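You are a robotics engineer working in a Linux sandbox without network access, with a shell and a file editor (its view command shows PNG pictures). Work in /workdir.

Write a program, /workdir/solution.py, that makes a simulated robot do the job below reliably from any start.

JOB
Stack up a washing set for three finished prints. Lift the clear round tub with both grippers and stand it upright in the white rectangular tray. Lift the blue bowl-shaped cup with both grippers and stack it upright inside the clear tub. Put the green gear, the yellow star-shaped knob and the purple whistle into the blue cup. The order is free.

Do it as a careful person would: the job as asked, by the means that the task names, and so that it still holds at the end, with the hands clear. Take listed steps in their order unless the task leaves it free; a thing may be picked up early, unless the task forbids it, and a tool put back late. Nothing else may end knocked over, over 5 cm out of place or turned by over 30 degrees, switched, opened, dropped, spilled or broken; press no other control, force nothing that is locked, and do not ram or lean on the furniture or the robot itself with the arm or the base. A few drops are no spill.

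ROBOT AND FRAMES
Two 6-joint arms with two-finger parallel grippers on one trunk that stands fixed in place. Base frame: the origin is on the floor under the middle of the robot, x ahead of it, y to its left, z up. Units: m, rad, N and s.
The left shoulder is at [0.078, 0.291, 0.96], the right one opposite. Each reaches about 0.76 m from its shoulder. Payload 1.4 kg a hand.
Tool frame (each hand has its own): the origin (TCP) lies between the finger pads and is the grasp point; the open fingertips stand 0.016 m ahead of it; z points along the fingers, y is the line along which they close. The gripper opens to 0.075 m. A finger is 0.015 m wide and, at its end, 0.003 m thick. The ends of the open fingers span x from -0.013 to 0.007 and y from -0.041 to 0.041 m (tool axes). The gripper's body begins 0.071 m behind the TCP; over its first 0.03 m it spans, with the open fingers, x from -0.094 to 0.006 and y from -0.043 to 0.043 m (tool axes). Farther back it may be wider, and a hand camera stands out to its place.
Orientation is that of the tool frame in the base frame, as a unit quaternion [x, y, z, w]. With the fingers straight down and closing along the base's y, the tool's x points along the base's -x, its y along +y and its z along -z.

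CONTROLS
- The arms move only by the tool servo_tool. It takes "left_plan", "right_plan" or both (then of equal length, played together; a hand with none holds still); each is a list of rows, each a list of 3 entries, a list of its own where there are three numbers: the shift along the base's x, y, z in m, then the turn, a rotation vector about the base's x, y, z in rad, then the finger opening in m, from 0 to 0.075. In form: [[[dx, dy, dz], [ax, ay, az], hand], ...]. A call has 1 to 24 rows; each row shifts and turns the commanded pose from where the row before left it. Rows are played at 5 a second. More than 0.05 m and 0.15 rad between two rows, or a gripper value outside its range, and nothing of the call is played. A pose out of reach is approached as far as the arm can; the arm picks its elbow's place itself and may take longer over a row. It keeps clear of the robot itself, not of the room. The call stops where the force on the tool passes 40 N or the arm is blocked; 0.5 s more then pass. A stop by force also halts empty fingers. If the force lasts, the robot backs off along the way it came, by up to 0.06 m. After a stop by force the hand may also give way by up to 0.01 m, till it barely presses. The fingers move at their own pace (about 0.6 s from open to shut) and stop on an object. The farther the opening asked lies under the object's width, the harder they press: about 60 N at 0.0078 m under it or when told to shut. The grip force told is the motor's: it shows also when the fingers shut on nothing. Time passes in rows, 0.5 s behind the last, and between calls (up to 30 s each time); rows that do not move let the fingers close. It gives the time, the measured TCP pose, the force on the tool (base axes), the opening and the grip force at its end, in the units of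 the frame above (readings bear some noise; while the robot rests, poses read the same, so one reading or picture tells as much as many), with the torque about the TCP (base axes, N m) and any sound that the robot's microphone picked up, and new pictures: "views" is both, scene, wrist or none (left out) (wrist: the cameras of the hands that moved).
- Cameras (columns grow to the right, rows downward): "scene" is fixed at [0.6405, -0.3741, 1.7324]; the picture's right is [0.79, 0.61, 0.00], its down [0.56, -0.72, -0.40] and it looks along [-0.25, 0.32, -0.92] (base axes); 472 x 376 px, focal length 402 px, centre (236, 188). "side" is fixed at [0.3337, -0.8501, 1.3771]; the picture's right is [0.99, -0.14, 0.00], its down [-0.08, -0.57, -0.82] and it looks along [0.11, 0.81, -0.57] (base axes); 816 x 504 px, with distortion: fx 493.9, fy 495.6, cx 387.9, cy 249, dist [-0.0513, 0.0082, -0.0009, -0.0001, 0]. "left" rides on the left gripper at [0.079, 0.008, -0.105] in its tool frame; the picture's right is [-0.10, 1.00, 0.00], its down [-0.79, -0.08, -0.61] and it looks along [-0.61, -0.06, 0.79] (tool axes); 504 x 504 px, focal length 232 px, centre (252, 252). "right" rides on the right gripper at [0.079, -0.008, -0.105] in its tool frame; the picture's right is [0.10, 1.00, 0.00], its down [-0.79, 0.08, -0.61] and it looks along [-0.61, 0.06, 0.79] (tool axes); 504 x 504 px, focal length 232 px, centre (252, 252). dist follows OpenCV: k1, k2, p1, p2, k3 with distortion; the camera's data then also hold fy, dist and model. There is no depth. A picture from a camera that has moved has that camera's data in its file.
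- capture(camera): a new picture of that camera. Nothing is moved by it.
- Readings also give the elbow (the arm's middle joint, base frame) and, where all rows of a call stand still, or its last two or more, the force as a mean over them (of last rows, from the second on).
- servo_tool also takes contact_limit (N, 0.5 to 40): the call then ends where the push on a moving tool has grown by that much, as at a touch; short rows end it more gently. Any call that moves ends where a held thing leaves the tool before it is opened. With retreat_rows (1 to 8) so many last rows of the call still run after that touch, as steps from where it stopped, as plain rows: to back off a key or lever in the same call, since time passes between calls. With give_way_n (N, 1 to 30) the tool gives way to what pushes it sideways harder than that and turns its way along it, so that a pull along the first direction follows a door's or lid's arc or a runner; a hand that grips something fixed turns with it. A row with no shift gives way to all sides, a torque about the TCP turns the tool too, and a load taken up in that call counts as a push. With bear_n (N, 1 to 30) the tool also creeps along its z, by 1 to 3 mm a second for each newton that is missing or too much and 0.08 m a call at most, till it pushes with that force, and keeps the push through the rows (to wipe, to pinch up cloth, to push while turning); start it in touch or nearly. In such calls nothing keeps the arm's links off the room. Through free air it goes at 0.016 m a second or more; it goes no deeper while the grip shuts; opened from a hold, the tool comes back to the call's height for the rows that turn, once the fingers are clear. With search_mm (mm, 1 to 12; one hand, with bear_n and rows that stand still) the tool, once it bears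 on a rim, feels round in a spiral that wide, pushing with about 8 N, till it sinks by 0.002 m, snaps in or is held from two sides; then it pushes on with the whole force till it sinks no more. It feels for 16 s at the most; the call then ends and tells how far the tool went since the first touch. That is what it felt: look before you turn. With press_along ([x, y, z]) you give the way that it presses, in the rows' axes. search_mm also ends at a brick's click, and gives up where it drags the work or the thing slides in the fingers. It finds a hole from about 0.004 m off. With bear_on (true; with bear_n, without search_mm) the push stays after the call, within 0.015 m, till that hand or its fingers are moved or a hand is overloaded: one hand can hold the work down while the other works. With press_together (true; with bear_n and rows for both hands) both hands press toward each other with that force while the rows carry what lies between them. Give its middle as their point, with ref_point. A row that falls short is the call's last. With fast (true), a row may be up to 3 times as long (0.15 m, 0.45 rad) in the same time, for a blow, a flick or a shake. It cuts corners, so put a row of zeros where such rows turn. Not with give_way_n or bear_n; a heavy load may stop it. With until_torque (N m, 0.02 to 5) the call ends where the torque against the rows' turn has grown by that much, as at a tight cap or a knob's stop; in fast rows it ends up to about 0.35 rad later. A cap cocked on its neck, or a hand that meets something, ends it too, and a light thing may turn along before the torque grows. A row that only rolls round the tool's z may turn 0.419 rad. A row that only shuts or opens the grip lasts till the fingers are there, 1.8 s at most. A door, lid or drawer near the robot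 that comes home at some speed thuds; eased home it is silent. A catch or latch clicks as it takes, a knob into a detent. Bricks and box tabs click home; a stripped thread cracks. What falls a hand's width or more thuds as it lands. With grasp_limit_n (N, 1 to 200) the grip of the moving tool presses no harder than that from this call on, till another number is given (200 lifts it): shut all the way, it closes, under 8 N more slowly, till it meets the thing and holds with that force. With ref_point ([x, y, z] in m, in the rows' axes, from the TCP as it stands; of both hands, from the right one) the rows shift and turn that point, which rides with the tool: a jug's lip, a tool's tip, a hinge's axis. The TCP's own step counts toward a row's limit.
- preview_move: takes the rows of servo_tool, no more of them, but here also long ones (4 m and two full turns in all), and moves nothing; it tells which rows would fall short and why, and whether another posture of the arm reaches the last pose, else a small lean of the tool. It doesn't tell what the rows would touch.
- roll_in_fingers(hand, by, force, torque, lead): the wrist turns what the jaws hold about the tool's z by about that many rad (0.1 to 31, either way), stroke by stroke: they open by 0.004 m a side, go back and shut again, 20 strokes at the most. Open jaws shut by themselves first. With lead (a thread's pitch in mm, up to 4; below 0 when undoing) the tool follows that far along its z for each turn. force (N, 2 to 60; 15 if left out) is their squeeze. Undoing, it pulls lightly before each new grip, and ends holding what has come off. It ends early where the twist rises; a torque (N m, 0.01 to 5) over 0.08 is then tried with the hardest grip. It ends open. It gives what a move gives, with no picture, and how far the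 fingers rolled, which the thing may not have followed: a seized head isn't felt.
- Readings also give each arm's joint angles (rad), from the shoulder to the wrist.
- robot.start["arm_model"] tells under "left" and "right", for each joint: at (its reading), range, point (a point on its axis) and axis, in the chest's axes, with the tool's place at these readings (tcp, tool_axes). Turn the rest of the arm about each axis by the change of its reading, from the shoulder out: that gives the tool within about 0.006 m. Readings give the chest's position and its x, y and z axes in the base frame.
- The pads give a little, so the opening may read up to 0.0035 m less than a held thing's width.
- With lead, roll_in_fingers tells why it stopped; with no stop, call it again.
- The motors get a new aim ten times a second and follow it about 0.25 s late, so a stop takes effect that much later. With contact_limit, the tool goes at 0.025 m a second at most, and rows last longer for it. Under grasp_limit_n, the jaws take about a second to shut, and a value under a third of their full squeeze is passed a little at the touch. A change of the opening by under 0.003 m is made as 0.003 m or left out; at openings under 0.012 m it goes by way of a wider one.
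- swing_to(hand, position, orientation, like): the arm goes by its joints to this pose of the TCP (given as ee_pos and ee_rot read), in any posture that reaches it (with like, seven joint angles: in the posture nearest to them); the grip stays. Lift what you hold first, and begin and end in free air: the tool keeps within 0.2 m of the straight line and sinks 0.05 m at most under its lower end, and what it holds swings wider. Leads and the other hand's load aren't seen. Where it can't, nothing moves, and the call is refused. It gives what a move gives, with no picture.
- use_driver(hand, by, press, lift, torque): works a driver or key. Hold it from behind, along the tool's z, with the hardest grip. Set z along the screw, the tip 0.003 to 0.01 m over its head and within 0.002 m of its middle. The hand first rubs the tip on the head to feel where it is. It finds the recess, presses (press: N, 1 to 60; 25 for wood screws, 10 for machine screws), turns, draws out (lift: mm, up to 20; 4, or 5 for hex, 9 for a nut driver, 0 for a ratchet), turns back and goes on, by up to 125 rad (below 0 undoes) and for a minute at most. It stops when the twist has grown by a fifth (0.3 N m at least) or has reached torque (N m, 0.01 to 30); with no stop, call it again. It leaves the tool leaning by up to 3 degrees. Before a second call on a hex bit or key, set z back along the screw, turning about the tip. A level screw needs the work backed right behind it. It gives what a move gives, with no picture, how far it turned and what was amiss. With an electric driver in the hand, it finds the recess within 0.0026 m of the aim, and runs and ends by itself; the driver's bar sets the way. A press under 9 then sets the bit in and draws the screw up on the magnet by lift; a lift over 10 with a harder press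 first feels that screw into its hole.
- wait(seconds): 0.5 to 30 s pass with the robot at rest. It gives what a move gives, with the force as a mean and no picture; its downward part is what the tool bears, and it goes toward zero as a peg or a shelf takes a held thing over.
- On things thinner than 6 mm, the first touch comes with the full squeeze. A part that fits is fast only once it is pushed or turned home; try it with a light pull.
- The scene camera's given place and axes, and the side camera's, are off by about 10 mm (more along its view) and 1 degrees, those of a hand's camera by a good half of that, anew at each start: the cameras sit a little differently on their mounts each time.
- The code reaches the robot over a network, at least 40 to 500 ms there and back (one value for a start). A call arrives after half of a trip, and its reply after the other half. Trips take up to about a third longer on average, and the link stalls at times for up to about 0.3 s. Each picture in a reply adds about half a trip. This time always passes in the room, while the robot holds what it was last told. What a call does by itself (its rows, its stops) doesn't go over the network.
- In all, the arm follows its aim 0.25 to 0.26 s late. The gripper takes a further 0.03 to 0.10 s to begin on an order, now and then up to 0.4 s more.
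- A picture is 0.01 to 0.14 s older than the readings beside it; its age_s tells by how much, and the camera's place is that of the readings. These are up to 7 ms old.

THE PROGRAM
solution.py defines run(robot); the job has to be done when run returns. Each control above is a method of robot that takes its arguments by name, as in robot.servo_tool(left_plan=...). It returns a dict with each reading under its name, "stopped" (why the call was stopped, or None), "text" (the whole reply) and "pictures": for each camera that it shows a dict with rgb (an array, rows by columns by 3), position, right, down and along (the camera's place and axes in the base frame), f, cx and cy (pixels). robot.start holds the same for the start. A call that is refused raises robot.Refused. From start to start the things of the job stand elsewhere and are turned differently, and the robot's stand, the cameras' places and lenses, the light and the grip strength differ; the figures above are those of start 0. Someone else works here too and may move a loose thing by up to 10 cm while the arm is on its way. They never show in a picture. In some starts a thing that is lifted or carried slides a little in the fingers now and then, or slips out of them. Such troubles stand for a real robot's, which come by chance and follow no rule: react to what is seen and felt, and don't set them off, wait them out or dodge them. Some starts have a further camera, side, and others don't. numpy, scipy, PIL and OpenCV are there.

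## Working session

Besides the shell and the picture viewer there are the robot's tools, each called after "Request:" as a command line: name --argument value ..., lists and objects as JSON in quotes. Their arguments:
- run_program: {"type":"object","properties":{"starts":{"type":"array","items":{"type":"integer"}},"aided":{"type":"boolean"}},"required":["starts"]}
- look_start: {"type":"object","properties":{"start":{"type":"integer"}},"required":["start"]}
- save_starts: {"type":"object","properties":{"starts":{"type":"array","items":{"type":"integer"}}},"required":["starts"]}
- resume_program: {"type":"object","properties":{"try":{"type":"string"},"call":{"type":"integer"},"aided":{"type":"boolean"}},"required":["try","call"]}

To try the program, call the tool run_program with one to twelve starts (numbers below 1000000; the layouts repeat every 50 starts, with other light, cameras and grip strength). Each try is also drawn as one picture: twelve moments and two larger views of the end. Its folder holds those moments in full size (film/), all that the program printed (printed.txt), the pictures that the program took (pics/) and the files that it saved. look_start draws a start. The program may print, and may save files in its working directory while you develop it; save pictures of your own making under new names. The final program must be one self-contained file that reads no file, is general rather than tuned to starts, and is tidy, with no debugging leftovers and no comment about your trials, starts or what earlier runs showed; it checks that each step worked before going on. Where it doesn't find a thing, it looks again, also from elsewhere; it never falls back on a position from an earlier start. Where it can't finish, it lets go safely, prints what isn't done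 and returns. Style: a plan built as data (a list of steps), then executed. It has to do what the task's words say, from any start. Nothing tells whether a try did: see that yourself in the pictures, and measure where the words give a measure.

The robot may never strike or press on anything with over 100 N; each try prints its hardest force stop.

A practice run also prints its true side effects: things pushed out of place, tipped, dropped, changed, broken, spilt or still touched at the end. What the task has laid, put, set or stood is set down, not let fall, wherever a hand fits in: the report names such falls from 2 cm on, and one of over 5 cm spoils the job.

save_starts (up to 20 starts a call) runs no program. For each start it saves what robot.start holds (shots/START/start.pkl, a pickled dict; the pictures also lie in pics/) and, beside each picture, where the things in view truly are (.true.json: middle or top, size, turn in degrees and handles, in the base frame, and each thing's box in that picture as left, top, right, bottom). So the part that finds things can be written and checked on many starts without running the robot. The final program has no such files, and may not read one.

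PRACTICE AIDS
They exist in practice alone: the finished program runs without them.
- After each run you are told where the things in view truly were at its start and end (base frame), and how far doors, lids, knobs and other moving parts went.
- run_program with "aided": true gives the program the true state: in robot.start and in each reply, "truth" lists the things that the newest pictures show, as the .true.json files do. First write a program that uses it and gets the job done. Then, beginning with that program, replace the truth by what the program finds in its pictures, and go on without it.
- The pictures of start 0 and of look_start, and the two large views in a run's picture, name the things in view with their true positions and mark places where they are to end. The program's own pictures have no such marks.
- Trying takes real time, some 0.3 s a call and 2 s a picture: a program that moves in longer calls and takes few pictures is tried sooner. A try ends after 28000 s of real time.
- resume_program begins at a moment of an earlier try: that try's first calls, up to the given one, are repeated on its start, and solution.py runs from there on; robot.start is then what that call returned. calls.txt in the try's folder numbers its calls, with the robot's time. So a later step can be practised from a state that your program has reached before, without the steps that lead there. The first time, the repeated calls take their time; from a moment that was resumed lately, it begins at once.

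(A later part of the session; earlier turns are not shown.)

View /workdir/v/a.png

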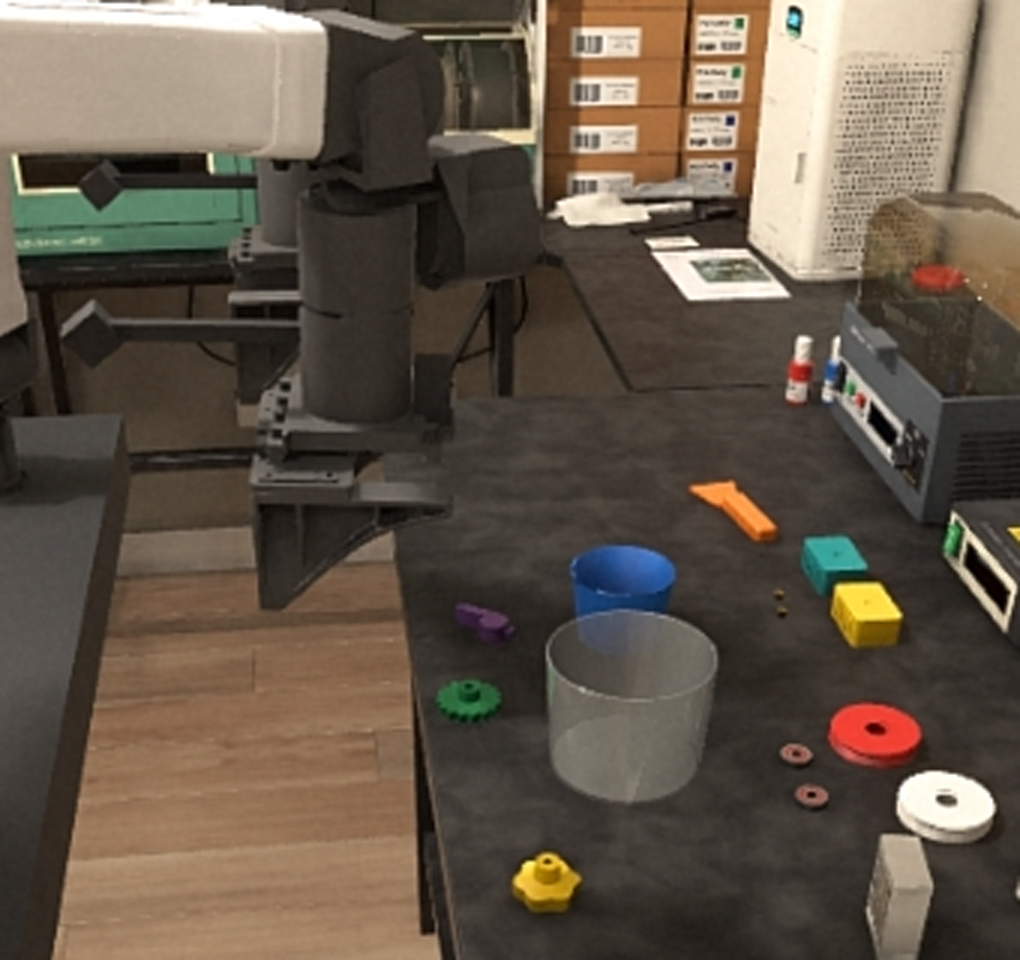

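```bash
mkdir -p /workdir/dev && cd /workdir && cat > dev/kin.py <<'E'
import numpy as np
from scipy.spatial.transform import Rotation as Rot
SIDE={'left':1,'right':-1}
L1,L2,L3,BEND=0.264,0.25224,0.074,0.2402
WRIST=np.array([0.044,0,0.1663])
LO=np.array([-2.583,-1.536,0.035,-1.536,0.035,-2.059]); HI=np.array([3.019,2.059,3.054,1.536,3.107,2.059])
Z=np.array([0,0,1.])
def rv(v): return Rot.from_rotvec(v).as_matrix()
def fk(h,q,full=False):
    s=SIDE[h]; az=-s*q[0]
    r=np.array([np.cos(az),np.sin(az),0]); n=np.cross(Z,r)
    d=lambda a:np.sin(a)*r+np.cos(a)*Z
    sh=np.array([0.06,0.3*s,0.96])+0.02*r
    el=sh+L1*d(q[1]); j4=el+L2*d(q[1]+q[2]-BEND); a=q[1]+q[2]+q[3]; W=j4+L3*d(a)
    a5=-d(a+np.pi/2)
    R=np.c_[-a5,n,d(a)]
    R=rv(a5*s*(q[4]-np.pi/2))@R
    R=R@rv([0,0,-s*q[5]])
    if full: return W+R@WRIST,R,sh,el,j4,W
    return W+R@WRIST,R
def ik(h,p,R):
    s=SIDE[h]; W=p-R@WRIST; v=W-np.array([0.06,0.3*s,0.96])
    az=np.arctan2(v[1],v[0]); r=np.array([np.cos(az),np.sin(az),0]); n=np.cross(Z,r)
    z=R[:,2]; a=np.arctan2(z@r,z[2])%(2*np.pi)
    d=np.sin(a)*r+np.cos(a)*Z; a5=-(np.cos(a)*r-np.sin(a)*Z)
    q5=np.pi/2+s*np.arctan2(np.cross(d,z)@a5,d@z)
    q6=-s*np.arctan2(np.cross(-a5,R[:,0])@z,-a5@R[:,0])
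    u=v-0.02*r-L3*d; x,y=u@r,u[2]; D=np.hypot(x,y)
    c=(D*D-L1*L1-L2*L2)/(2*L1*L2); e=np.arccos(np.clip(c,-1,1))
    q2=np.arctan2(x,y)-np.arctan2(L2*np.sin(e),L1+L2*np.cos(e)); q3=e+BEND
    return np.array([-s*az,q2,q3,a-q2-q3,q5,q6]),L1+L2-D
def tool(yaw,tilt,lean=0):
    """fingers point along heading yaw, tilted forward by tilt from straight down; lean about the heading"""
    return rv([0,0,yaw])@rv([lean,0,0])@rv([0,-tilt,0])@np.diag([-1.,1,-1])
if __name__=='__main__':
    import pickle
    np.set_printoptions(precision=4,suppress=True)
    for s in [0,1,3]:
        d=pickle.load(open(f'/workdir/shots/{s}/start.pkl','rb'))
        for h in SIDE:
            m=d['arm_model'][h]; q=np.delete(m['at'],2); p,R=fk(h,q)
            print(p-np.array(m['tcp'])-[0,0,.96],np.abs(R-np.array(m['tool_axes']).T).max(),ik(h,p,R)[0]-q)
    for h in SIDE:
        q=np.array([.3,.5,1.2,.7,1.1,.9]); print(ik(h,*fk(h,q)))
    print(tool(0,.5))
E
python3 dev/kin.py
cat > dev/xp.py <<'E'
import numpy as np,pickle,sys
sys.path.insert(0,'/workdir/dev')
from kin import *
np.set_printoptions(precision=4,suppress=True,linewidth=160)
class X:
    def __init__(s,robot):
        s.r=robot; s.last=robot.start; s.log=[('start',robot.start,None)]
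        s.cmd={h:s.pose(h) for h in SIDE}; s.gap={h:0.075 for h in SIDE}
    def pose(s,h):
        return np.array(s.last[h+'_ee_pos']),Rot.from_quat(s.last[h+'_ee_rot']).as_matrix()
    def go(s,tag='',views=None,step=0.04,turn=0.12,hold=0,**kw):
        T={h:kw.pop(h) for h in SIDE if h in kw}
        n=1
        D={}
        for h,(p,R,g) in T.items():
            p=s.cmd[h][0] if p is None else np.array(p,float); R=s.cmd[h][1] if R is None else R
            D[h]=(p-s.cmd[h][0],Rot.from_matrix(R@s.cmd[h][1].T).as_rotvec())
            n=max(n,int(np.ceil(np.linalg.norm(D[h][0])/step)),int(np.ceil(np.linalg.norm(D[h][1])/turn)))
            s.cmd[h]=(p,R)
            if g is not None: s.gap[h]=g
        rows={h:[[list(map(float,D[h][0]/n)),list(map(float,D[h][1]/n)),s.gap[h]]]*n+[[[0,0,0],[0,0,0],s.gap[h]]]*hold for h in T}
        N=n+hold
        for i in range(0,N,24):
            a={h+'_plan':rows[h][i:i+24] for h in T}
            if views and i+24>=N: a['views']=views
            s.last=s.r.servo_tool(**a,**kw)
            if s.last['stopped']: break
        s.log.append((tag,s.last,dict(s.cmd)))
        for h in T:
            p,R=s.pose(h)
            print(tag,h,'t',s.last['time_s'],'p',p,'err',(p-s.cmd[h][0])*1000,np.degrees(Rot.from_matrix(R@s.cmd[h][1].T).as_rotvec()).round(1),'F',s.last[h+'_force'],'gap',s.last[h+'_finger_gap'],s.last[h+'_grasp_force'],s.last['stopped'])
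        return s.last
    def cap(s,c,tag=''):
        r=s.r.capture(camera=c); s.log.append((tag,r,dict(s.cmd))); return r
    def save(s): pickle.dump(s.log,open('log.pkl','wb'))
E
cat > solution.py <<'E'
import sys,os
sys.path.insert(0,'/workdir/dev')
from xp import *
def run(robot):
    print(os.getcwd())
    x=X(robot)
    d=np.radians
    try:
        x.go('a',left=([0.36,0.2,1.0],tool(0,0),None),right=([0.40,-0.08,1.02],tool(0,0),None))
        print(x.last['text'])
        x.go('zero',left=(None,None,None),right=(None,None,None))
        x.go('zero',left=(None,None,None),right=(None,None,None))
        r=x.cap('left'); print(r.keys(), r['text'])
        # left camera looks along -y at the right hand
        x.go('b',left=([0.40,0.10,1.14],tool(d(-60),d(45)),None),views='both')
        x.go('c',right=(None,None,0.0),hold=4)
        x.cap('left','closed')
        x.go('d',right=(None,tool(d(90),0),None))
        x.cap('left','closed90')
        x.go('e',right=(None,None,0.075),hold=4)
        x.cap('left','open90')
        x.go('f',right=([0.42,-0.12,1.02],tool(d(-60),0),None))
        x.cap('left','open-60')
        x.go('g',right=(None,None,0.0),hold=4)
        x.cap('left','closed-60')
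    finally:
        x.save()
E
```

```text
[-0.     -0.0001 -0.    ] 7.151921108690569e-05 [-0. -0.  0. -0.  0. -0.]
[-0.  0.  0.] 4.346523305931438e-05 [ 0.  0. -0.  0.  0.  0.]
[-0.      0.0001  0.    ] 0.00013276236235939837 [-0.  0. -0.  0.  0. -0.]
[-0.0001 -0.     -0.    ] 0.00013992773608916594 [-0.  0.  0. -0.  0. -0.]
[0.0001 0.     0.    ] 0.00010196296304605668 [ 0.  0. -0.  0.  0. -0.]
[ 0.     -0.      0.0001] 7.036233240446314e-05 [ 0.  0.  0. -0.  0.  0.]
(array([0.3, 0.5, 1.2, 0.7, 1.1, 0.9]), np.float64(0.05828171781270197))
(array([0.3, 0.5, 1.2, 0.7, 1.1, 0.9]), np.float64(0.05828171781270197))
[[-0.8776  0.      0.4794]
 [ 0.      1.      0.    ]
 [-0.4794  0.     -0.8776]]
```

Request:
run_program --starts '[0]' --aided true

```text
start 0: the program ran to its end; ended at 23 s after 15 calls; force stops 0; side effects: none; picture: runs/002_start0/film.png
truly, at the start (base frame, m): wash tub middle [0.542, 0.003, 0.795], turned -92.0 degrees; done output tray top [0.535, -0.38, 0.753], turned -1.0 degrees; weighing cup middle [0.573, 0.177, 0.78], turned -165.0 degrees; wash tub top [0.542, 0.003, 0.752], turned -92.0 degrees; printed gear middle [0.437, 0.086, 0.759], turned 88.0 degrees; printed knob middle [0.462, -0.137, 0.763], turned -32.0 degrees; printed whistle middle [0.458, 0.194, 0.758], turned -35.0 degrees; output tray middle [0.535, -0.38, 0.77], turned -1.0 degrees; desiccant pod middle [0.671, -0.205, 0.781], turned 80.0 degrees; ball bearing middle [0.662, -0.065, 0.753], turned 0.0 degrees; ball bearing middle [0.666, -0.015, 0.753], turned 0.0 degrees
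truly, at the end (base frame, m): wash tub middle [0.542, 0.003, 0.795], turned -92.0 degrees; done output tray top [0.535, -0.38, 0.753], turned -1.0 degrees; weighing cup middle [0.573, 0.177, 0.78], turned -165.0 degrees; wash tub top [0.542, 0.003, 0.752], turned -92.0 degrees; printed gear middle [0.437, 0.086, 0.759], turned 88.0 degrees; printed knob middle [0.462, -0.137, 0.763], turned -32.0 degrees; printed whistle middle [0.458, 0.194, 0.758], turned -35.0 degrees; output tray middle [0.535, -0.38, 0.77], turned -1.0 degrees; desiccant pod middle [0.671, -0.205, 0.781], turned 80.0 degrees; ball bearing middle [0.662, -0.065, 0.753], turned 0.0 degrees; ball bearing middle [0.666, -0.015, 0.753], turned 0.0 degrees
 p [0.3335 0.1856 1.0025] err [-26.5 -14.4   2.5] [-0.3  0.  -0.2] F [-6.7, 2.4, -3.7] gap 0.0749 0.0 None
a right t 1.0 p [ 0.3476 -0.1017  1.0098] err [-52.4 -21.7 -10.2] [ 0.9 -0.3  0.1] F [-4.8, -3.2, -2.5] gap 0.0749 0.1 None
time_s: 1.0
left_ee_pos: [0.3335, 0.1856, 1.0025]
left_ee_rot: [0.002, 1.0, -0.003, 0.0]
left_force: [-6.7, 2.4, -3.7]
left_moment: [-0.11, -0.04, -0.01]
left_finger_gap: 0.0749
left_grasp_force: 0.0
left_joint angles: [0.344, 0.253, 0.0, 1.449, 1.436, 1.566, 0.342]
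left_elbow: [0.141, 0.2711, 1.2159]
right_ee_pos: [0.3476, -0.1017, 1.0098]
right_ee_rot: [-0.001, 1.0, 0.008, 0.003]
right_force: [-4.8, -3.2, -2.5]
right_moment: [0.07, -0.05, -0.03]
right_finger_gap: 0.0749
right_grasp_force: 0.1
right_joint angles: [0.536, 0.457, 0.0, 1.141, 1.529, 1.562, 0.534]
right_elbow: [0.1768, -0.2299, 1.197]
right hand out of reach, approached as far as the arm can: row 2 (row 2: joint 4 at its end (1 is at the shoulder); short by 0.024 m and 0.0 rad)
left joints allow a turn about the tool's z of: [2.443, -1.745]
right joints allow a turn about the tool's z of: [1.571, -0.349]
chest position: [-0.0, 0.0, 0.9601]
chest axes: [[1.0, 0.0, 0.0], [0.0, 1.0, 0.0], [0.0, 0.0, 1.0]]
zero left t 2.0 p [0.3345 0.1859 1.002 ] err [-25.5 -14.1   2. ] [-0.3  0.   0. ] F [-3.9, 1.5, -2.7] gap 0.0749 0.0 None
zero right t 2.0 p [ 0.3476 -0.1017  1.0097] err [-52.4 -21.7 -10.3] [ 0.9 -0.3  0.1] F [-3.9, -1.3, -1.9] gap 0.0749 0.1 None
zero left t 2.9 p [0.3345 0.1859 1.002 ] err [-25.5 -14.1   2. ] [-0.3  0.   0. ] F [-3.8, 1.3, -2.4] gap 0.0749 0.1 None
zero right t 2.9 p [ 0.3476 -0.1017  1.0097] err [-52.4 -21.7 -10.3] [ 0.9 -0.3  0.1] F [-4.6, -1.8, -1.7] gap 0.0749 0.0 None
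dict_keys(['stopped', 'text', 'taken', 'truth', 'pictures']) taken
b left t 6.1 p [0.3776 0.087  1.1347] err [-22.4 -13.   -5.3] [0.6 1.2 0.4] F [-4.8, 2.5, -6.7] gap 0.0749 0.1 None
c right t 8.4 p [ 0.348  -0.1017  1.0098] err [-52.  -21.7 -10.2] [ 0.9 -0.5  0.1] F [-2.7, -1.2, -1.0] gap 0.0 46.7 None
d right t 12.2 p [ 0.3498 -0.1024  1.005 ] err [-50.2 -22.4 -15. ] [-0.1  1.1 -0.5] F [2.3, 2.4, 1.6] gap 0.0 46.6 None
e right t 14.7 p [ 0.3498 -0.1028  1.0051] err [-50.2 -22.8 -14.9] [-0.1  1.1 -0.3] F [0.7, 1.0, -0.1] gap 0.0749 0.0 None
f right t 20.1 p [ 0.3685 -0.1412  1.0053] err [-51.5 -21.2 -14.7] [-0.2 -0.   0.4] F [5.2, 2.1, 1.5] gap 0.0749 0.1 None
g right t 22.5 p [ 0.3687 -0.1417  1.0052] err [-51.3 -21.7 -14.8] [-0.2 -0.   0.3] F [1.6, 1.4, 0.7] gap 0.0 42.4 None
```

```bash
cd /workdir; ls runs/002_start0 runs/002_start0/*/; cat runs/002_start0/calls.txt | cut -c1-200; head -3 runs/002_start0/printed.txt; cat > tile.py <<'E'
import sys,cv2,numpy as np,os
out=sys.argv[1]; cols=int(sys.argv[2]); sc=float(sys.argv[3]); ims=[]
for f in sys.argv[4:]:
    im=cv2.imread(f); im=cv2.resize(im,None,fx=sc,fy=sc,interpolation=cv2.INTER_CUBIC if sc>1 else cv2.INTER_AREA)
    cv2.putText(im,os.path.basename(f)[:-4],(5,16),0,0.5,(0,255,255),1); ims.append(im)
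h=max(i.shape[0] for i in ims); w=max(i.shape[1] for i in ims)
rows=(len(ims)+cols-1)//cols
M=np.zeros((rows*h,cols*w,3),np.uint8)
for k,i in enumerate(ims): M[k//cols*h:k//cols*h+i.shape[0],k%cols*w:k%cols*w+i.shape[1]]=i
cv2.imwrite(out,M)
E
python3 tile.py v/a.png 3 1 $(ls runs/002_start0/pics/*left.png | tail -6)
```

```text
runs/002_start0:
calls.txt
film
film.png
log.pkl
pics
printed.txt
solution.py

runs/002_start0/film/:
00_0s.png
01_0s.png
02_6s.png
03_6s.png
04_6s.png
05_12s.png
06_12s.png
07_20s.png
08_20s.png
09_20s.png
10_23s.png
11_23s.png

runs/002_start0/pics/:
000_left.json
000_left.png
000_right.json
000_right.png
000_scene.json
000_scene.png
000_side.json
000_side.png
004_left.json
004_left.png
005_left.json
005_left.png
005_scene.json
005_scene.png
007_left.json
007_left.png
010_left.json
010_left.png
012_left.json
012_left.png
015_left.json
015_left.png
017_left.json
017_left.png
1 1.0 s servo_tool
2 2.0 s servo_tool
3 2.9 s servo_tool
4 3.1 s capture
5 6.1 s servo_tool
6 8.4 s servo_tool
7 8.6 s capture
8 12.2 s servo_tool
9 12.4 s capture
10 14.7 s servo_tool
11 14.9 s capture
12 20.1 s servo_tool
13 20.3 s capture
14 22.5 s servo_tool
15 22.7 s capture
/workdir/runs/002_start0
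a left t 1.0 p [0.3335 0.1856 1.0025] err [-26.5 -14.4   2.5] [-0.3  0.  -0.2] F [-6.7, 2.4, -3.7] gap 0.0749 0.0 None
a right t 1.0 p [ 0.3476 -0.1017  1.0098] err [-52.4 -21.7 -10.2] [ 0.9 -0.3  0.1] F [-4.8, -3.2, -2.5] gap 0.0749 0.1 None
```

View /workdir/v/a.png

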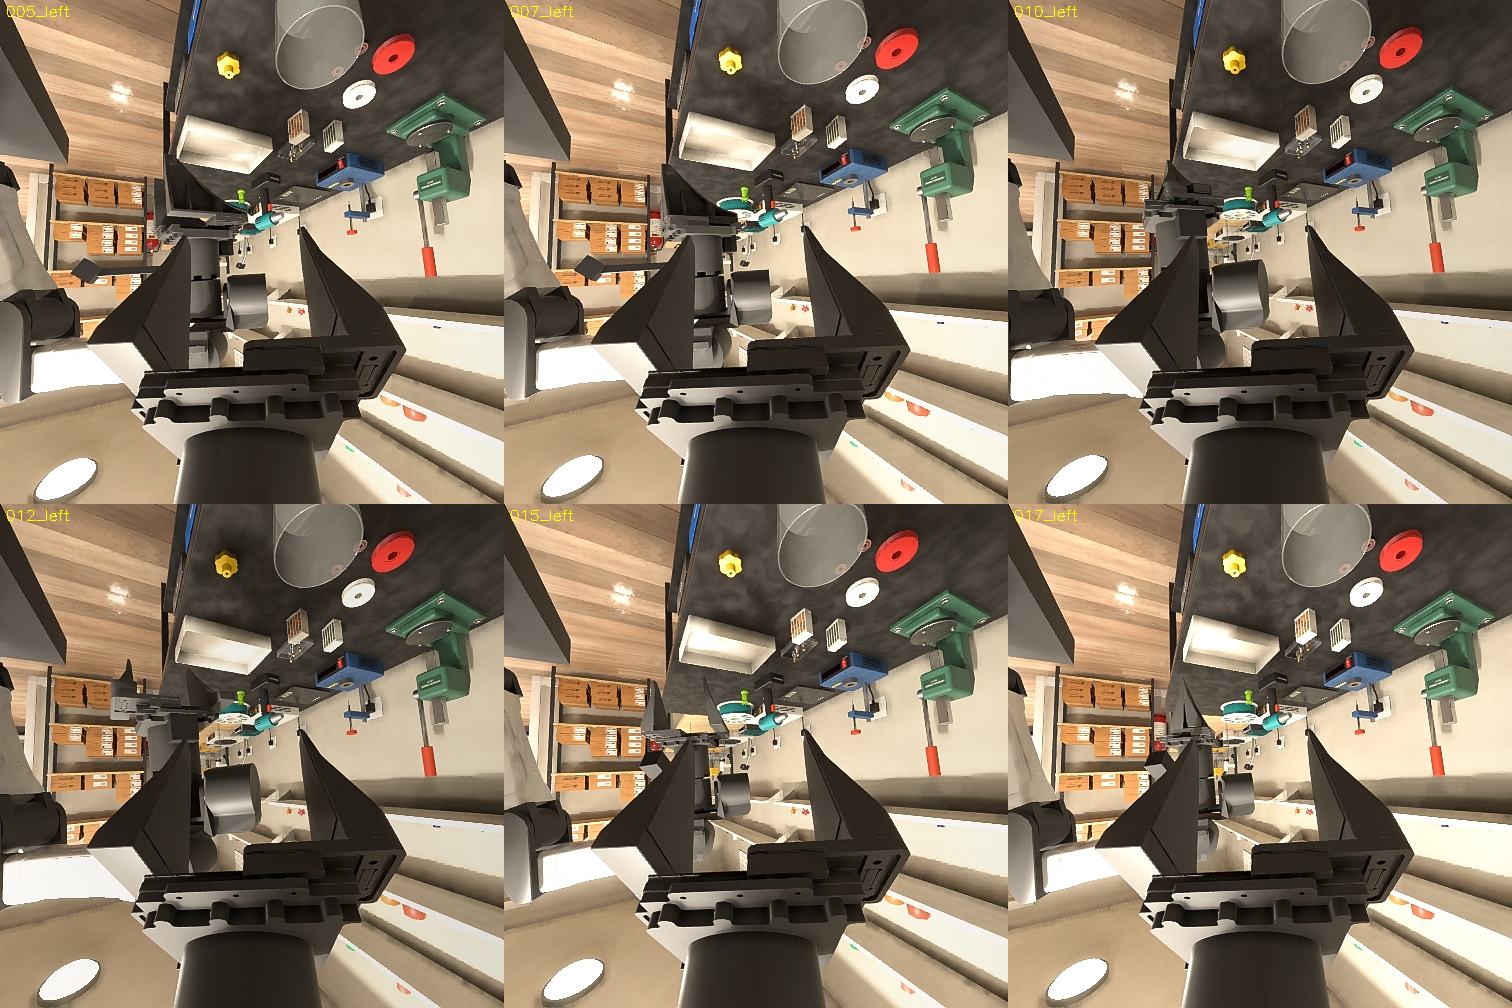

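```bash
cd /workdir && cat >> dev/xp.py <<'E'
def feasible(h,p,R,m=0.06):
    q,slack=ik(h,np.array(p,float),R)
    return slack>0.004 and (q>LO+m).all() and (q<HI-m).all()
def goj(s,tag='',views=None,hold=0,**kw):
    T={h:kw.pop(h) for h in SIDE if h in kw}
    for n in range(2,60):
        rows={};ok=True
        for h,(p,R,g) in T.items():
            q0=ik(h,*s.cmd[h])[0]; q1=ik(h,np.array(p,float),R)[0]
            P=[s.cmd[h]]+[fk(h,q0+(q1-q0)*t) for t in np.linspace(0,1,n+1)[1:]]
            if g is not None: s.gap[h]=g
            rows[h]=[[(b[0]-a[0]).tolist(),Rot.from_matrix(b[1]@a[1].T).as_rotvec().tolist(),s.gap[h]] for a,b in zip(P,P[1:])]
            ok&=max(np.linalg.norm(r[0]) for r in rows[h])<0.04 and max(np.linalg.norm(r[1]) for r in rows[h])<0.13
            rows[h]+=[[[0,0,0],[0,0,0],s.gap[h]]]*hold
        if ok: break
    for h,(p,R,g) in T.items(): s.cmd[h]=(np.array(p,float),R)
    N=n+hold
    for i in range(0,N,24):
        a={h+'_plan':rows[h][i:i+24] for h in T}
        if views and i+24>=N: a['views']=views
        s.last=s.r.servo_tool(**a,**kw)
        if s.last['stopped']: break
    s.log.append((tag,s.last,dict(s.cmd)))
    for h in T:
        p,R=s.pose(h)
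        print(tag,h,'t',s.last['time_s'],'p',p,'err',(p-s.cmd[h][0])*1000,np.degrees(Rot.from_matrix(R@s.cmd[h][1].T).as_rotvec()).round(1),'F',s.last[h+'_force'],'gap',s.last[h+'_finger_gap'],s.last[h+'_grasp_force'],s.last['stopped'],[l for l in s.last['text'].split('\n') if 'reach' in l or 'clear' in l])
    return s.last
X.goj=goj
E
cat > solution.py <<'E'
import sys,os
sys.path.insert(0,'/workdir/dev')
from xp import *
def run(robot):
    x=X(robot)
    d=np.radians
    rng=np.random.default_rng(1)
    home={h:(np.array([0.32,0.36*SIDE[h],0.98]),tool(0,d(15)),None) for h in SIDE}
    try:
        x.goj('home',**home)
        for h in SIDE:
            s=SIDE[h]
            for k in range(22):
                while True:
                    p=np.array([rng.uniform(0.36,0.66),s*rng.uniform(-0.12,0.25),rng.uniform(0.93,1.02)])
                    az=np.arctan2(p[1]-0.3*s,p[0]-0.06)
                    R=tool(az+rng.uniform(-.7,.7),d(rng.uniform(0,50)),rng.uniform(-.2,.2))
                    if feasible(h,p,R,0.1): break
                x.goj('p',hold=2,**{h:(p,R,None)})
                x.cap(h,'cap')
            x.goj('home',**{h:home[h]})
    finally:
        x.save()
E
```

```text
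(no output)
```

Request:
run_program --starts '[0,2]' --aided true

```text
start 0: the program ran to its end; ended at 125 s after 91 calls; force stops 0; side effects: none; picture: runs/003_start0/film.png
truly, at the start (base frame, m): wash tub middle [0.542, 0.003, 0.795], turned -92.0 degrees; done output tray top [0.535, -0.38, 0.753], turned -1.0 degrees; weighing cup middle [0.573, 0.177, 0.78], turned -165.0 degrees; wash tub top [0.542, 0.003, 0.752], turned -92.0 degrees; printed gear middle [0.437, 0.086, 0.759], turned 88.0 degrees; printed knob middle [0.462, -0.137, 0.763], turned -32.0 degrees; printed whistle middle [0.458, 0.194, 0.758], turned -35.0 degrees; output tray middle [0.535, -0.38, 0.77], turned -1.0 degrees; desiccant pod middle [0.671, -0.205, 0.781], turned 80.0 degrees; ball bearing middle [0.662, -0.065, 0.753], turned 0.0 degrees; ball bearing middle [0.666, -0.015, 0.753], turned 0.0 degrees
truly, at the end (base frame, m): wash tub middle [0.542, 0.003, 0.795], turned -92.0 degrees; done output tray top [0.535, -0.38, 0.753], turned -1.0 degrees; weighing cup middle [0.573, 0.177, 0.78], turned -165.0 degrees; wash tub top [0.542, 0.003, 0.752], turned -92.0 degrees; printed gear middle [0.437, 0.086, 0.759], turned 88.0 degrees; printed knob middle [0.462, -0.137, 0.763], turned -32.0 degrees; printed whistle middle [0.458, 0.194, 0.758], turned -35.0 degrees; output tray middle [0.535, -0.38, 0.77], turned -1.0 degrees; desiccant pod middle [0.671, -0.205, 0.781], turned 80.0 degrees
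truly, parts that move: red roller wheel crush rib slides from 0 (shut) to 6 (open) mm: 0 at the start, 0 to 0 on the way, 0 at the end; insert press power switch turns from -7 (shut) to 7 (open) degrees: -7 at the start, -7 to -7 on the way, -7 at the end; white roller wheel crush rib slides from 0 (shut) to 6 (open) mm: 0 at the start, 0 to 0 on the way, 0 at the end; filament dryer material dial turns from 0 (shut) to 120 (open) degrees: 0 at the start, 0 to 0 on the way, 0 at the end; teal housing pilot wall slides from 0 (shut) to 6 (open) mm: 0 at the start, 0 to 0 on the way, 0 at the end
t t 78.7 p [ 0.5484 -0.1117  0.9361] err [-1.1257 -3.638   3.2127] [-0.6 -0.2  0.1] F [-6.4, -2.1, -0.6] gap 0.0749 0.1 None []
p right t 80.9 p [ 0.4441 -0.0835  0.9755] err [ 0.96    0.1178 -4.6668] [0.2 0.4 0.5] F [1.3, -0.2, -0.3] gap 0.0749 0.1 None []
p right t 83.5 p [0.3794 0.1016 0.9558] err [-0.1896  0.9052  6.7741] [0.2 0.2 0.6] F [0.5, -0.9, 1.4] gap 0.0749 0.0 None []
p right t 86.4 p [ 0.4424 -0.0946  1.0051] err [ 0.8645 -1.3475  2.6096] [-0.1 -0.7 -0.3] F [-5.4, -3.1, -1.9] gap 0.0749 0.0 None []
p right t 88.8 p [0.4192 0.0312 0.9784] err [0.1769 1.2923 3.9395] [ 0.6  0.  -0.3] F [-2.6, -1.7, -1.2] gap 0.0749 0.1 None []
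p right t 91.4 p [ 0.4243 -0.1702  0.9509] err [ 0.3506 -2.1253 -4.1064] [-0.6  0.4 -0.3] F [3.5, 2.7, 1.3] gap 0.0749 0.1 None []
p right t 93.4 p [ 0.4085 -0.06    0.9662] err [-3.8152 -0.4745  2.3332] [ 0.3 -0.1  0.6] F [-2.8, -3.0, -1.5] gap 0.0749 0.1 None []
p right t 95.4 p [ 0.4073 -0.0438  0.9715] err [-0.8871 -0.2861  1.9511] [ 0.3 -0.8 -0.1] F [-4.2, -2.5, -2.3] gap 0.0749 0.0 None []
p right t 98.0 p [ 0.5667 -0.1912  0.9646] err [-0.6886 -2.977   2.4285] [-0.4 -0.3 -0.5] F [-1.9, -0.6, 0.6] gap 0.0749 0.1 None []
p right t 100.6 p [ 0.421  -0.0568  0.9601] err [ 1.7817 -0.2473 -4.6264] [-0.   0.7  0.5] F [4.5, 2.8, 0.9] gap 0.0749 0.1 None []
p right t 102.6 p [ 0.5019 -0.1194  0.9672] err [-1.085  -2.7954  2.6386] [-0.2 -0.2 -0.1] F [-2.8, -1.2, 0.1] gap 0.0749 0.1 None []
p right t 106.1 p [ 0.6044 -0.0541  0.9629] err [ 0.2307 -1.4248  8.3105] [ 0.1 -0.6  0.4] F [-0.1, -0.6, 1.1] gap 0.0749 0.1 None []
p right t 109.3 p [0.3917 0.0448 1.0175] err [ 4.1856  2.4985 -1.7518] [ 0.1 -0.1 -0.3] F [3.0, 4.2, 1.5] gap 0.0749 0.0 None []
p right t 112.1 p [ 0.5028 -0.173   0.9851] err [ 0.9756  3.0015 -2.7655] [-0.2  0.6  0.5] F [3.5, 1.0, 1.1] gap 0.0749 0.0 None []
p right t 114.5 p [ 0.3906 -0.0252  0.9419] err [-0.6249  0.4783 -0.4471] [ 0.2 -0.2  0.5] F [-3.3, -3.0, -0.6] gap 0.0749 0.1 None []
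p right t 117.1 p [ 0.5753 -0.0861  0.9709] err [ 0.4838 -0.1804  2.8136] [ 0.2 -0.4 -0.3] F [-4.2, -0.6, -0.9] gap 0.0749 0.1 None []
p right t 119.7 p [ 0.4149 -0.2167  0.9412] err [ 4.925   2.0485 -2.9527] [ 0.3 -0.   0.7] F [4.2, 1.7, 1.1] gap 0.0749 0.0 None []
p right t 122.7 p [ 0.5234 -0.222   0.9315] err [-2.7174  0.6067  1.3149] [0.  0.3 0.5] F [-3.1, -1.8, -0.4] gap 0.0749 0.0 None []
home right t 125.3 p [ 0.3261 -0.3601  0.9801] err [ 6.1 -0.1  0.1] [-0.4 -0.2 -0.4] F [4.9, -0.1, 3.1] gap 0.0749 0.0 None []

start 2: the program ran to its end; ended at 112 s after 91 calls; force stops 0; side effects: none; picture: runs/003_start2/film.png
truly, at the start (base frame, m): wash tub middle [0.697, 0.006, 0.795], turned -176.0 degrees; done output tray top [0.547, -0.234, 0.753], turned 105.0 degrees; weighing cup middle [0.664, 0.175, 0.78], turned 169.0 degrees; wash tub top [0.697, 0.006, 0.752], turned -176.0 degrees; printed gear middle [0.526, 0.063, 0.759], turned 62.0 degrees; printed knob middle [0.501, -0.01, 0.763], turned 108.0 degrees; printed whistle middle [0.559, 0.197, 0.758], turned -124.0 degrees; output tray middle [0.547, -0.234, 0.77], turned 105.0 degrees
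truly, at the end (base frame, m): wash tub middle [0.697, 0.006, 0.795], turned -176.0 degrees; done output tray top [0.547, -0.234, 0.753], turned 105.0 degrees; weighing cup middle [0.664, 0.175, 0.78], turned 169.0 degrees; wash tub top [0.697, 0.006, 0.752], turned -176.0 degrees; printed gear middle [0.526, 0.063, 0.759], turned 62.0 degrees; printed knob middle [0.501, -0.01, 0.763], turned 108.0 degrees; printed whistle middle [0.559, 0.197, 0.758], turned -124.0 degrees; output tray middle [0.547, -0.234, 0.77], turned 105.0 degrees
truly, parts that move: yellow housing pilot wall slides from 0 (shut) to 6 (open) mm: 0 at the start, 0 to 0 on the way, 0 at the end; insert press power switch turns from -7 (shut) to 7 (open) degrees: -7 at the start, -7 to -7 on the way, -7 at the end; teal housing pilot wall slides from 0 (shut) to 6 (open) mm: 0 at the start, 0 to 0 on the way, 0 at the end; red roller wheel crush rib slides from 0 (shut) to 6 (open) mm: 0 at the start, 0 to 0 on the way, 0 at the end; white roller wheel crush rib slides from 0 (shut) to 6 (open) mm: 0 at the start, 0 to 0 on the way, 0 at the end; hot air gun trigger slides from 0 (shut) to 6 (open) mm: -0 at the start, -0 to -0 on the way, -0 at the end
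 None []
p right t 70.8 p [ 0.5475 -0.1081  0.9342] err [-2.0257 -0.038   1.3127] [-0.5 -0.6 -0.1] F [-5.7, -1.3, -1.8] gap 0.0751 0.0 None []
p right t 72.8 p [ 0.4447 -0.0829  0.9761] err [ 1.56    0.7178 -4.0668] [0.1 0.3 0.1] F [4.3, 1.5, 1.4] gap 0.0751 0.1 None []
p right t 75.0 p [0.3793 0.1017 0.9452] err [-0.2896  1.0052 -3.8259] [-0.3  0.4  0.2] F [0.9, 4.5, 0.7] gap 0.0751 0.1 None []
p right t 77.5 p [ 0.4405 -0.0933  1.0057] err [-1.0355 -0.0475  3.2096] [ 0.  -0.8 -0.1] F [-6.5, -2.2, -4.0] gap 0.0751 0.0 None []
p right t 79.6 p [0.4202 0.0304 0.9804] err [1.1769 0.4923 5.9395] [ 0.8 -0.4 -0.3] F [-0.8, -1.0, 0.5] gap 0.0751 0.1 None []
p right t 82.1 p [ 0.4234 -0.1665  0.9541] err [-0.5494  1.5747 -0.9064] [-0.3  0.4 -0.3] F [4.5, 2.2, 0.9] gap 0.0751 0.1 None []
p right t 83.8 p [ 0.4102 -0.0562  0.9653] err [-2.1152  3.3255  1.4332] [ 0.5 -0.3  0.2] F [-3.6, -3.4, -1.5] gap 0.0751 0.2 None []
p right t 85.5 p [ 0.4064 -0.0424  0.972 ] err [-1.7871  1.1139  2.4511] [ 0.1 -0.7 -0.1] F [-4.9, -2.5, -2.0] gap 0.0751 0.0 None []
p right t 87.8 p [ 0.5675 -0.1877  0.969 ] err [0.1114 0.523  6.8285] [-0.5 -0.5 -0.3] F [-7.0, 0.6, -1.7] gap 0.0751 0.2 None []
p right t 90.1 p [ 0.422  -0.0526  0.9595] err [ 2.7817  3.9527 -5.2264] [0.1 0.5 0.2] F [5.5, 3.8, 1.1] gap 0.0751 0.1 None []
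p right t 91.8 p [ 0.5039 -0.1173  0.9675] err [ 0.915  -0.6954  2.9386] [ 0.1 -0.6 -0.1] F [-7.5, -2.8, -3.1] gap 0.0751 0.2 None []
p right t 94.9 p [ 0.6048 -0.0544  0.9627] err [ 0.6307 -1.7248  8.1105] [ 0.2 -0.6  0.1] F [0.6, 0.1, 1.3] gap 0.0751 0.0 None []
p right t 97.8 p [0.3926 0.0449 1.0156] err [ 5.0856  2.5985 -3.6518] [ 0.   0.1 -0.5] F [2.7, 1.9, 0.0] gap 0.0751 0.0 None []
p right t 100.3 p [ 0.5024 -0.1756  0.9835] err [ 0.5756  0.4015 -4.3655] [-0.   0.6  0.6] F [2.4, 1.2, 0.9] gap 0.0751 0.1 None []
p right t 102.4 p [ 0.39   -0.0263  0.9442] err [-1.2249 -0.6217  1.8529] [ 0.6 -0.3  0.2] F [-2.5, -2.6, -1.7] gap 0.0751 0.0 None []
p right t 104.7 p [ 0.5767 -0.0868  0.9712] err [ 1.8838 -0.8804  3.1136] [-0.1 -0.7 -0.4] F [-6.5, -1.0, -2.4] gap 0.0751 0.1 None []
p right t 107.0 p [ 0.4098 -0.2183  0.9399] err [-0.175   0.4485 -4.2527] [0.2 0.4 0.4] F [1.5, 1.1, -0.1] gap 0.0751 0.0 None []
p right t 109.7 p [ 0.5229 -0.2213  0.9311] err [-3.2174  1.3067  0.9149] [0.3 0.4 0.5] F [-3.9, -1.0, -0.3] gap 0.0751 0.0 None []
home right t 112.0 p [ 0.322  -0.3607  0.9785] err [ 2.  -0.7 -1.5] [-0.2  0.2 -0. ] F [5.2, 0.3, 2.6] gap 0.0751 0.1 None []
```

```bash
cd /workdir && cat > dev/an1.py <<'E'
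import pickle,sys
sys.path.insert(0,'/workdir/dev')
from kin import *
from scipy.optimize import least_squares
np.set_printoptions(precision=1,suppress=True,linewidth=170)
def pts(t):
    c=np.array(t['centre']); a=np.linspace(0,2*np.pi,48,endpoint=False); z0,z1=t['foot_top_z']
    ring=lambda r,z:np.c_[c[0]+r*np.cos(a),c[1]+r*np.sin(a),0*a+z]
    n=t['name']
    if n=='wash tub': return np.r_[ring(.0595,z1),ring(.055,z0)]
    if n=='weighing cup': return np.r_[ring(.0415,z1),ring(.034,z0)]
    if n=='printed gear': return np.r_[ring(.025,z0),ring(.025,z0+.008),ring(.008,z1)]
    if n=='printed knob': return np.r_[ring(.02,z0),ring(.02,z0+.014),ring(.008,z1)]
    if n=='ball bearing': return np.r_[ring(.011,z0),ring(.011,z1)]
    if n in('output tray',):
        s=np.array(t['size'])/2; g=np.array([[i,j,k] for i in(-1,1) for j in(-1,1) for k in(-1,1)])*s
        return g@rv([0,0,np.radians(t['yaw'])]).T+c
for run in sys.argv[1:]:
    log=pickle.load(open(run+'/log.pkl','rb'))
    prev={}
    for i,(tag,r,cmd) in enumerate(log):
        if tag!='cap': continue
        h=list(r['pictures'])[0]; pic=r['pictures'][h]; m=log[i-1][1]
        p=np.array(m[h+'_ee_pos']); R=Rot.from_quat(m[h+'_ee_rot']).as_matrix()
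        q=np.delete(m[h+'_joint angles'],2); qc=ik(h,*cmd[h])[0]
        dq=qc-prev.get(h,qc); prev[h]=qc
        if i==3: print(str(r['truth'])[:600])
        print(h[0],'dq',np.sign(dq).astype(int),'e mrad',(q-qc)*1000,'fk',(fk(h,q)[0]-p)*1000) if i%4==3 else 0
E
python3 dev/an1.py runs/003_start0; python3 tile.py v/a.png 4 0.9 $(ls runs/003_start0/pics/*left.png | tail -8)
```

```text
[{'name': 'wash tub', 'centre': [0.542, 0.003, 0.795], 'size': [0.12, 0.117, 0.09], 'yaw': -92.0, 'tilt': 0, 'foot_top_z': [0.75, 0.84]}, {'name': 'done output tray', 'top': [0.535, -0.38, 0.753], 'size': [0.23, 0.15], 'yaw': -1.0}, {'name': 'weighing cup', 'centre': [0.573, 0.177, 0.78], 'size': [0.084, 0.082, 0.06], 'yaw': -165.0, 'tilt': 0, 'foot_top_z': [0.75, 0.81]}, {'name': 'wash tub', 'top': [0.542, 0.003, 0.752], 'size': [0.08, 0.08], 'yaw': -92.0}, {'name': 'printed gear', 'centre': [0.437, 0.086, 0.759], 'size': [0.05, 0.05, 0.018], 'yaw': 88.0, 'tilt': 0, 'foot_top_z': [0.75, 0.768
l dq [0 0 0 0 0 0] e mrad [ -2.1 -12.6  15.8 -10.7 -10.7  -5.8] fk [-0.2 -0.4 -0.2]
l dq [ 1 -1  1 -1  1 -1] e mrad [ -2.7  10.4   5.6   0.8 -11.7   6.9] fk [ 0.1  0.2 -0.6]
l dq [-1  1 -1  1  1  1] e mrad [ 4.8 -6.4  2.4 -1.  -4.8 -1.9] fk [-0.3 -0.3 -0.2]
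l dq [-1  1 -1 -1 -1 -1] e mrad [  5.3 -10.3   7.    0.5   9.    9. ] fk [-0.1 -0.2 -0.4]
l dq [ 1 -1  1 -1  1  1] e mrad [ 2.9 11.  -4.1  0.8 -1.2 -1.6] fk [-0.1  0.1  0.3]
l dq [ 1  1  1 -1  1 -1] e mrad [  0.7 -11.4   7.7  -6.7  -8.4   5.8] fk [-0.2 -0.1  0.5]
l dq [ 1  1 -1  1  1  1] e mrad [ 2.5 -9.9  1.3  0.4 -9.1  0.5] fk [-0.3 -0.  -0. ]
l dq [ 1  1  1 -1  1  1] e mrad [ -0.8 -13.3  -5.3   8.6  -6.4  -4.6] fk [-0.1  0.   0.4]
l dq [ 1 -1  1 -1 -1 -1] e mrad [ 0.3 13.1 -5.4 12.2  5.5  5.1] fk [0.1 0.4 0.2]
l dq [ 1 -1  1 -1  1  1] e mrad [-3.6  2.5  2.5  0.8 -8.7 -5.7] fk [-0.5  0.1 -0.1]
l dq [ 1  1 -1 -1  1 -1] e mrad [ -2.3 -24.4  24.   -4.7  -8.1   2.1] fk [-0.1  0.6  0.3]
```

View /workdir/v/a.png

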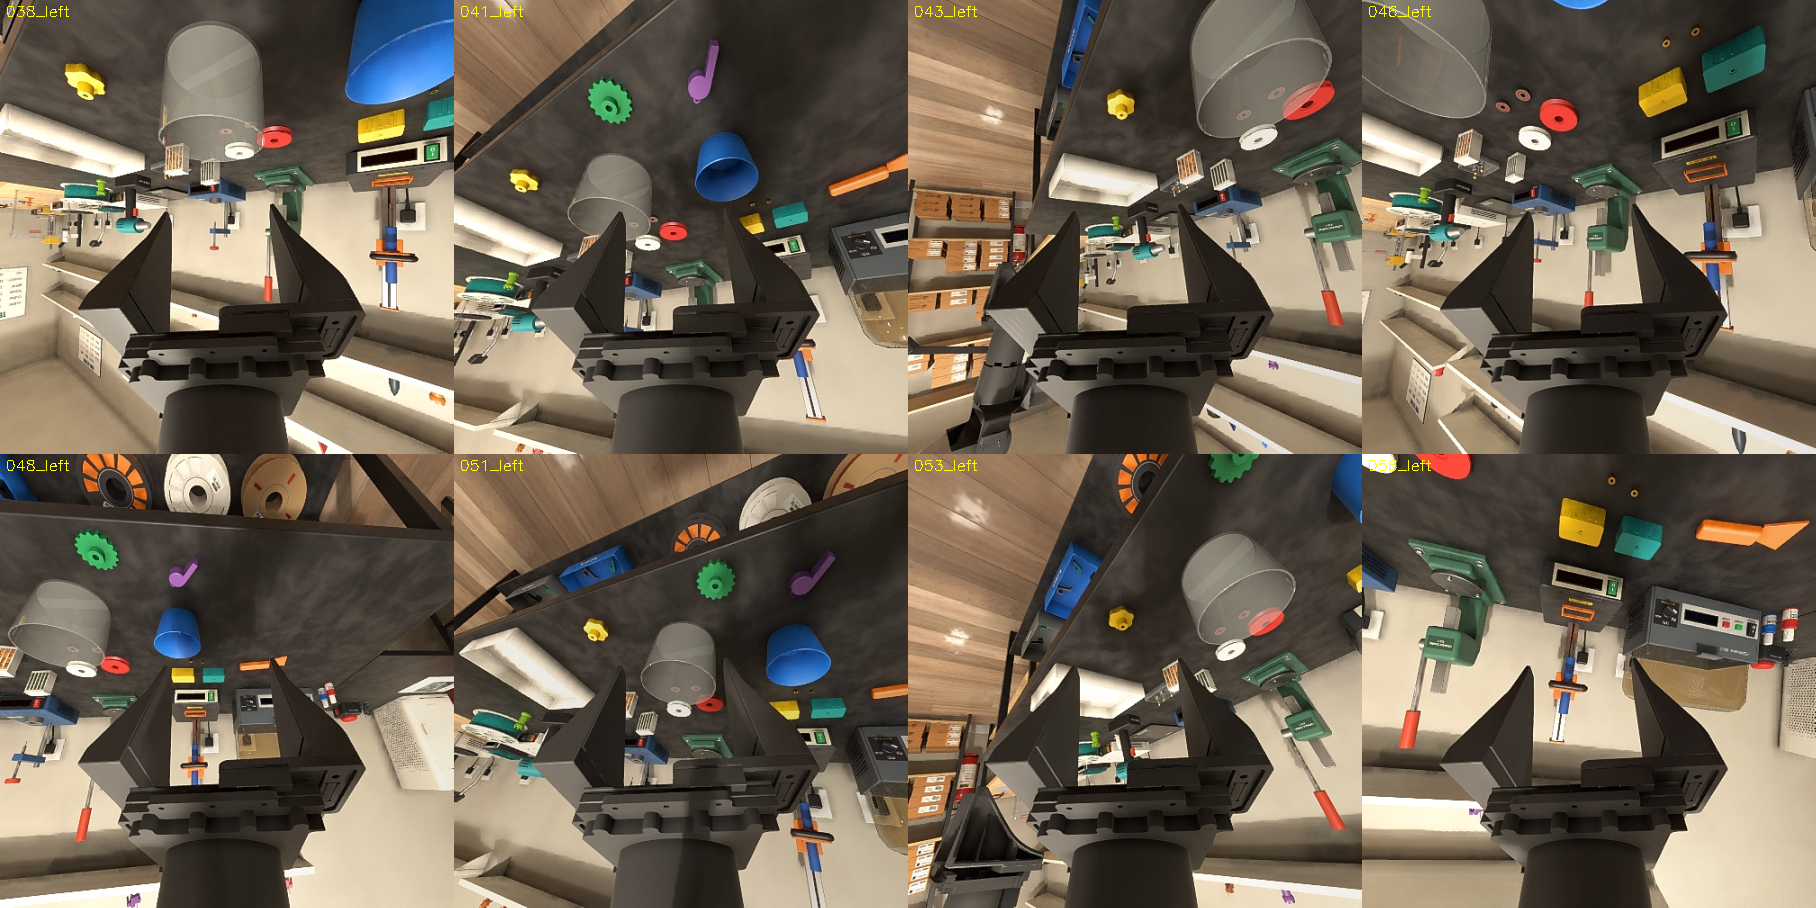

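```bash
cd /workdir && python3 - <<'E'
import cv2,numpy as np,pickle
P='runs/003_start0/pics/'
def c(f,x,y,w,s): 
    im=cv2.imread(P+f+'.png')[y:y+w,x:x+w]; return cv2.resize(im,(s,s),interpolation=cv2.INTER_CUBIC)[::-1,::-1]
a=np.hstack([c('041_left',135,75,80,450),c('041_left',235,35,90,450),c('038_left',60,55,70,450),c('051_left',355,170,110,450)])
b=np.hstack([c('038_left',155,15,170,600),c('043_left',300,0,180,600),c('041_left',250,135,100,600)])
cv2.imwrite('v/a.png',np.vstack([a,b]))
log=pickle.load(open('runs/003_start0/log.pkl','rb'))
print([k for k in log[5][1]['truth'] if 'box' in k][:2], len(log[5][1]['truth']), log[5][0])
E
ls runs/003_start0/pics | head -12
```

```text
[] 16 cap
000_left.json
000_left.png
000_right.json
000_right.png
000_scene.json
000_scene.png
000_side.json
000_side.png
003_left.json
003_left.png
006_left.json
006_left.png
```

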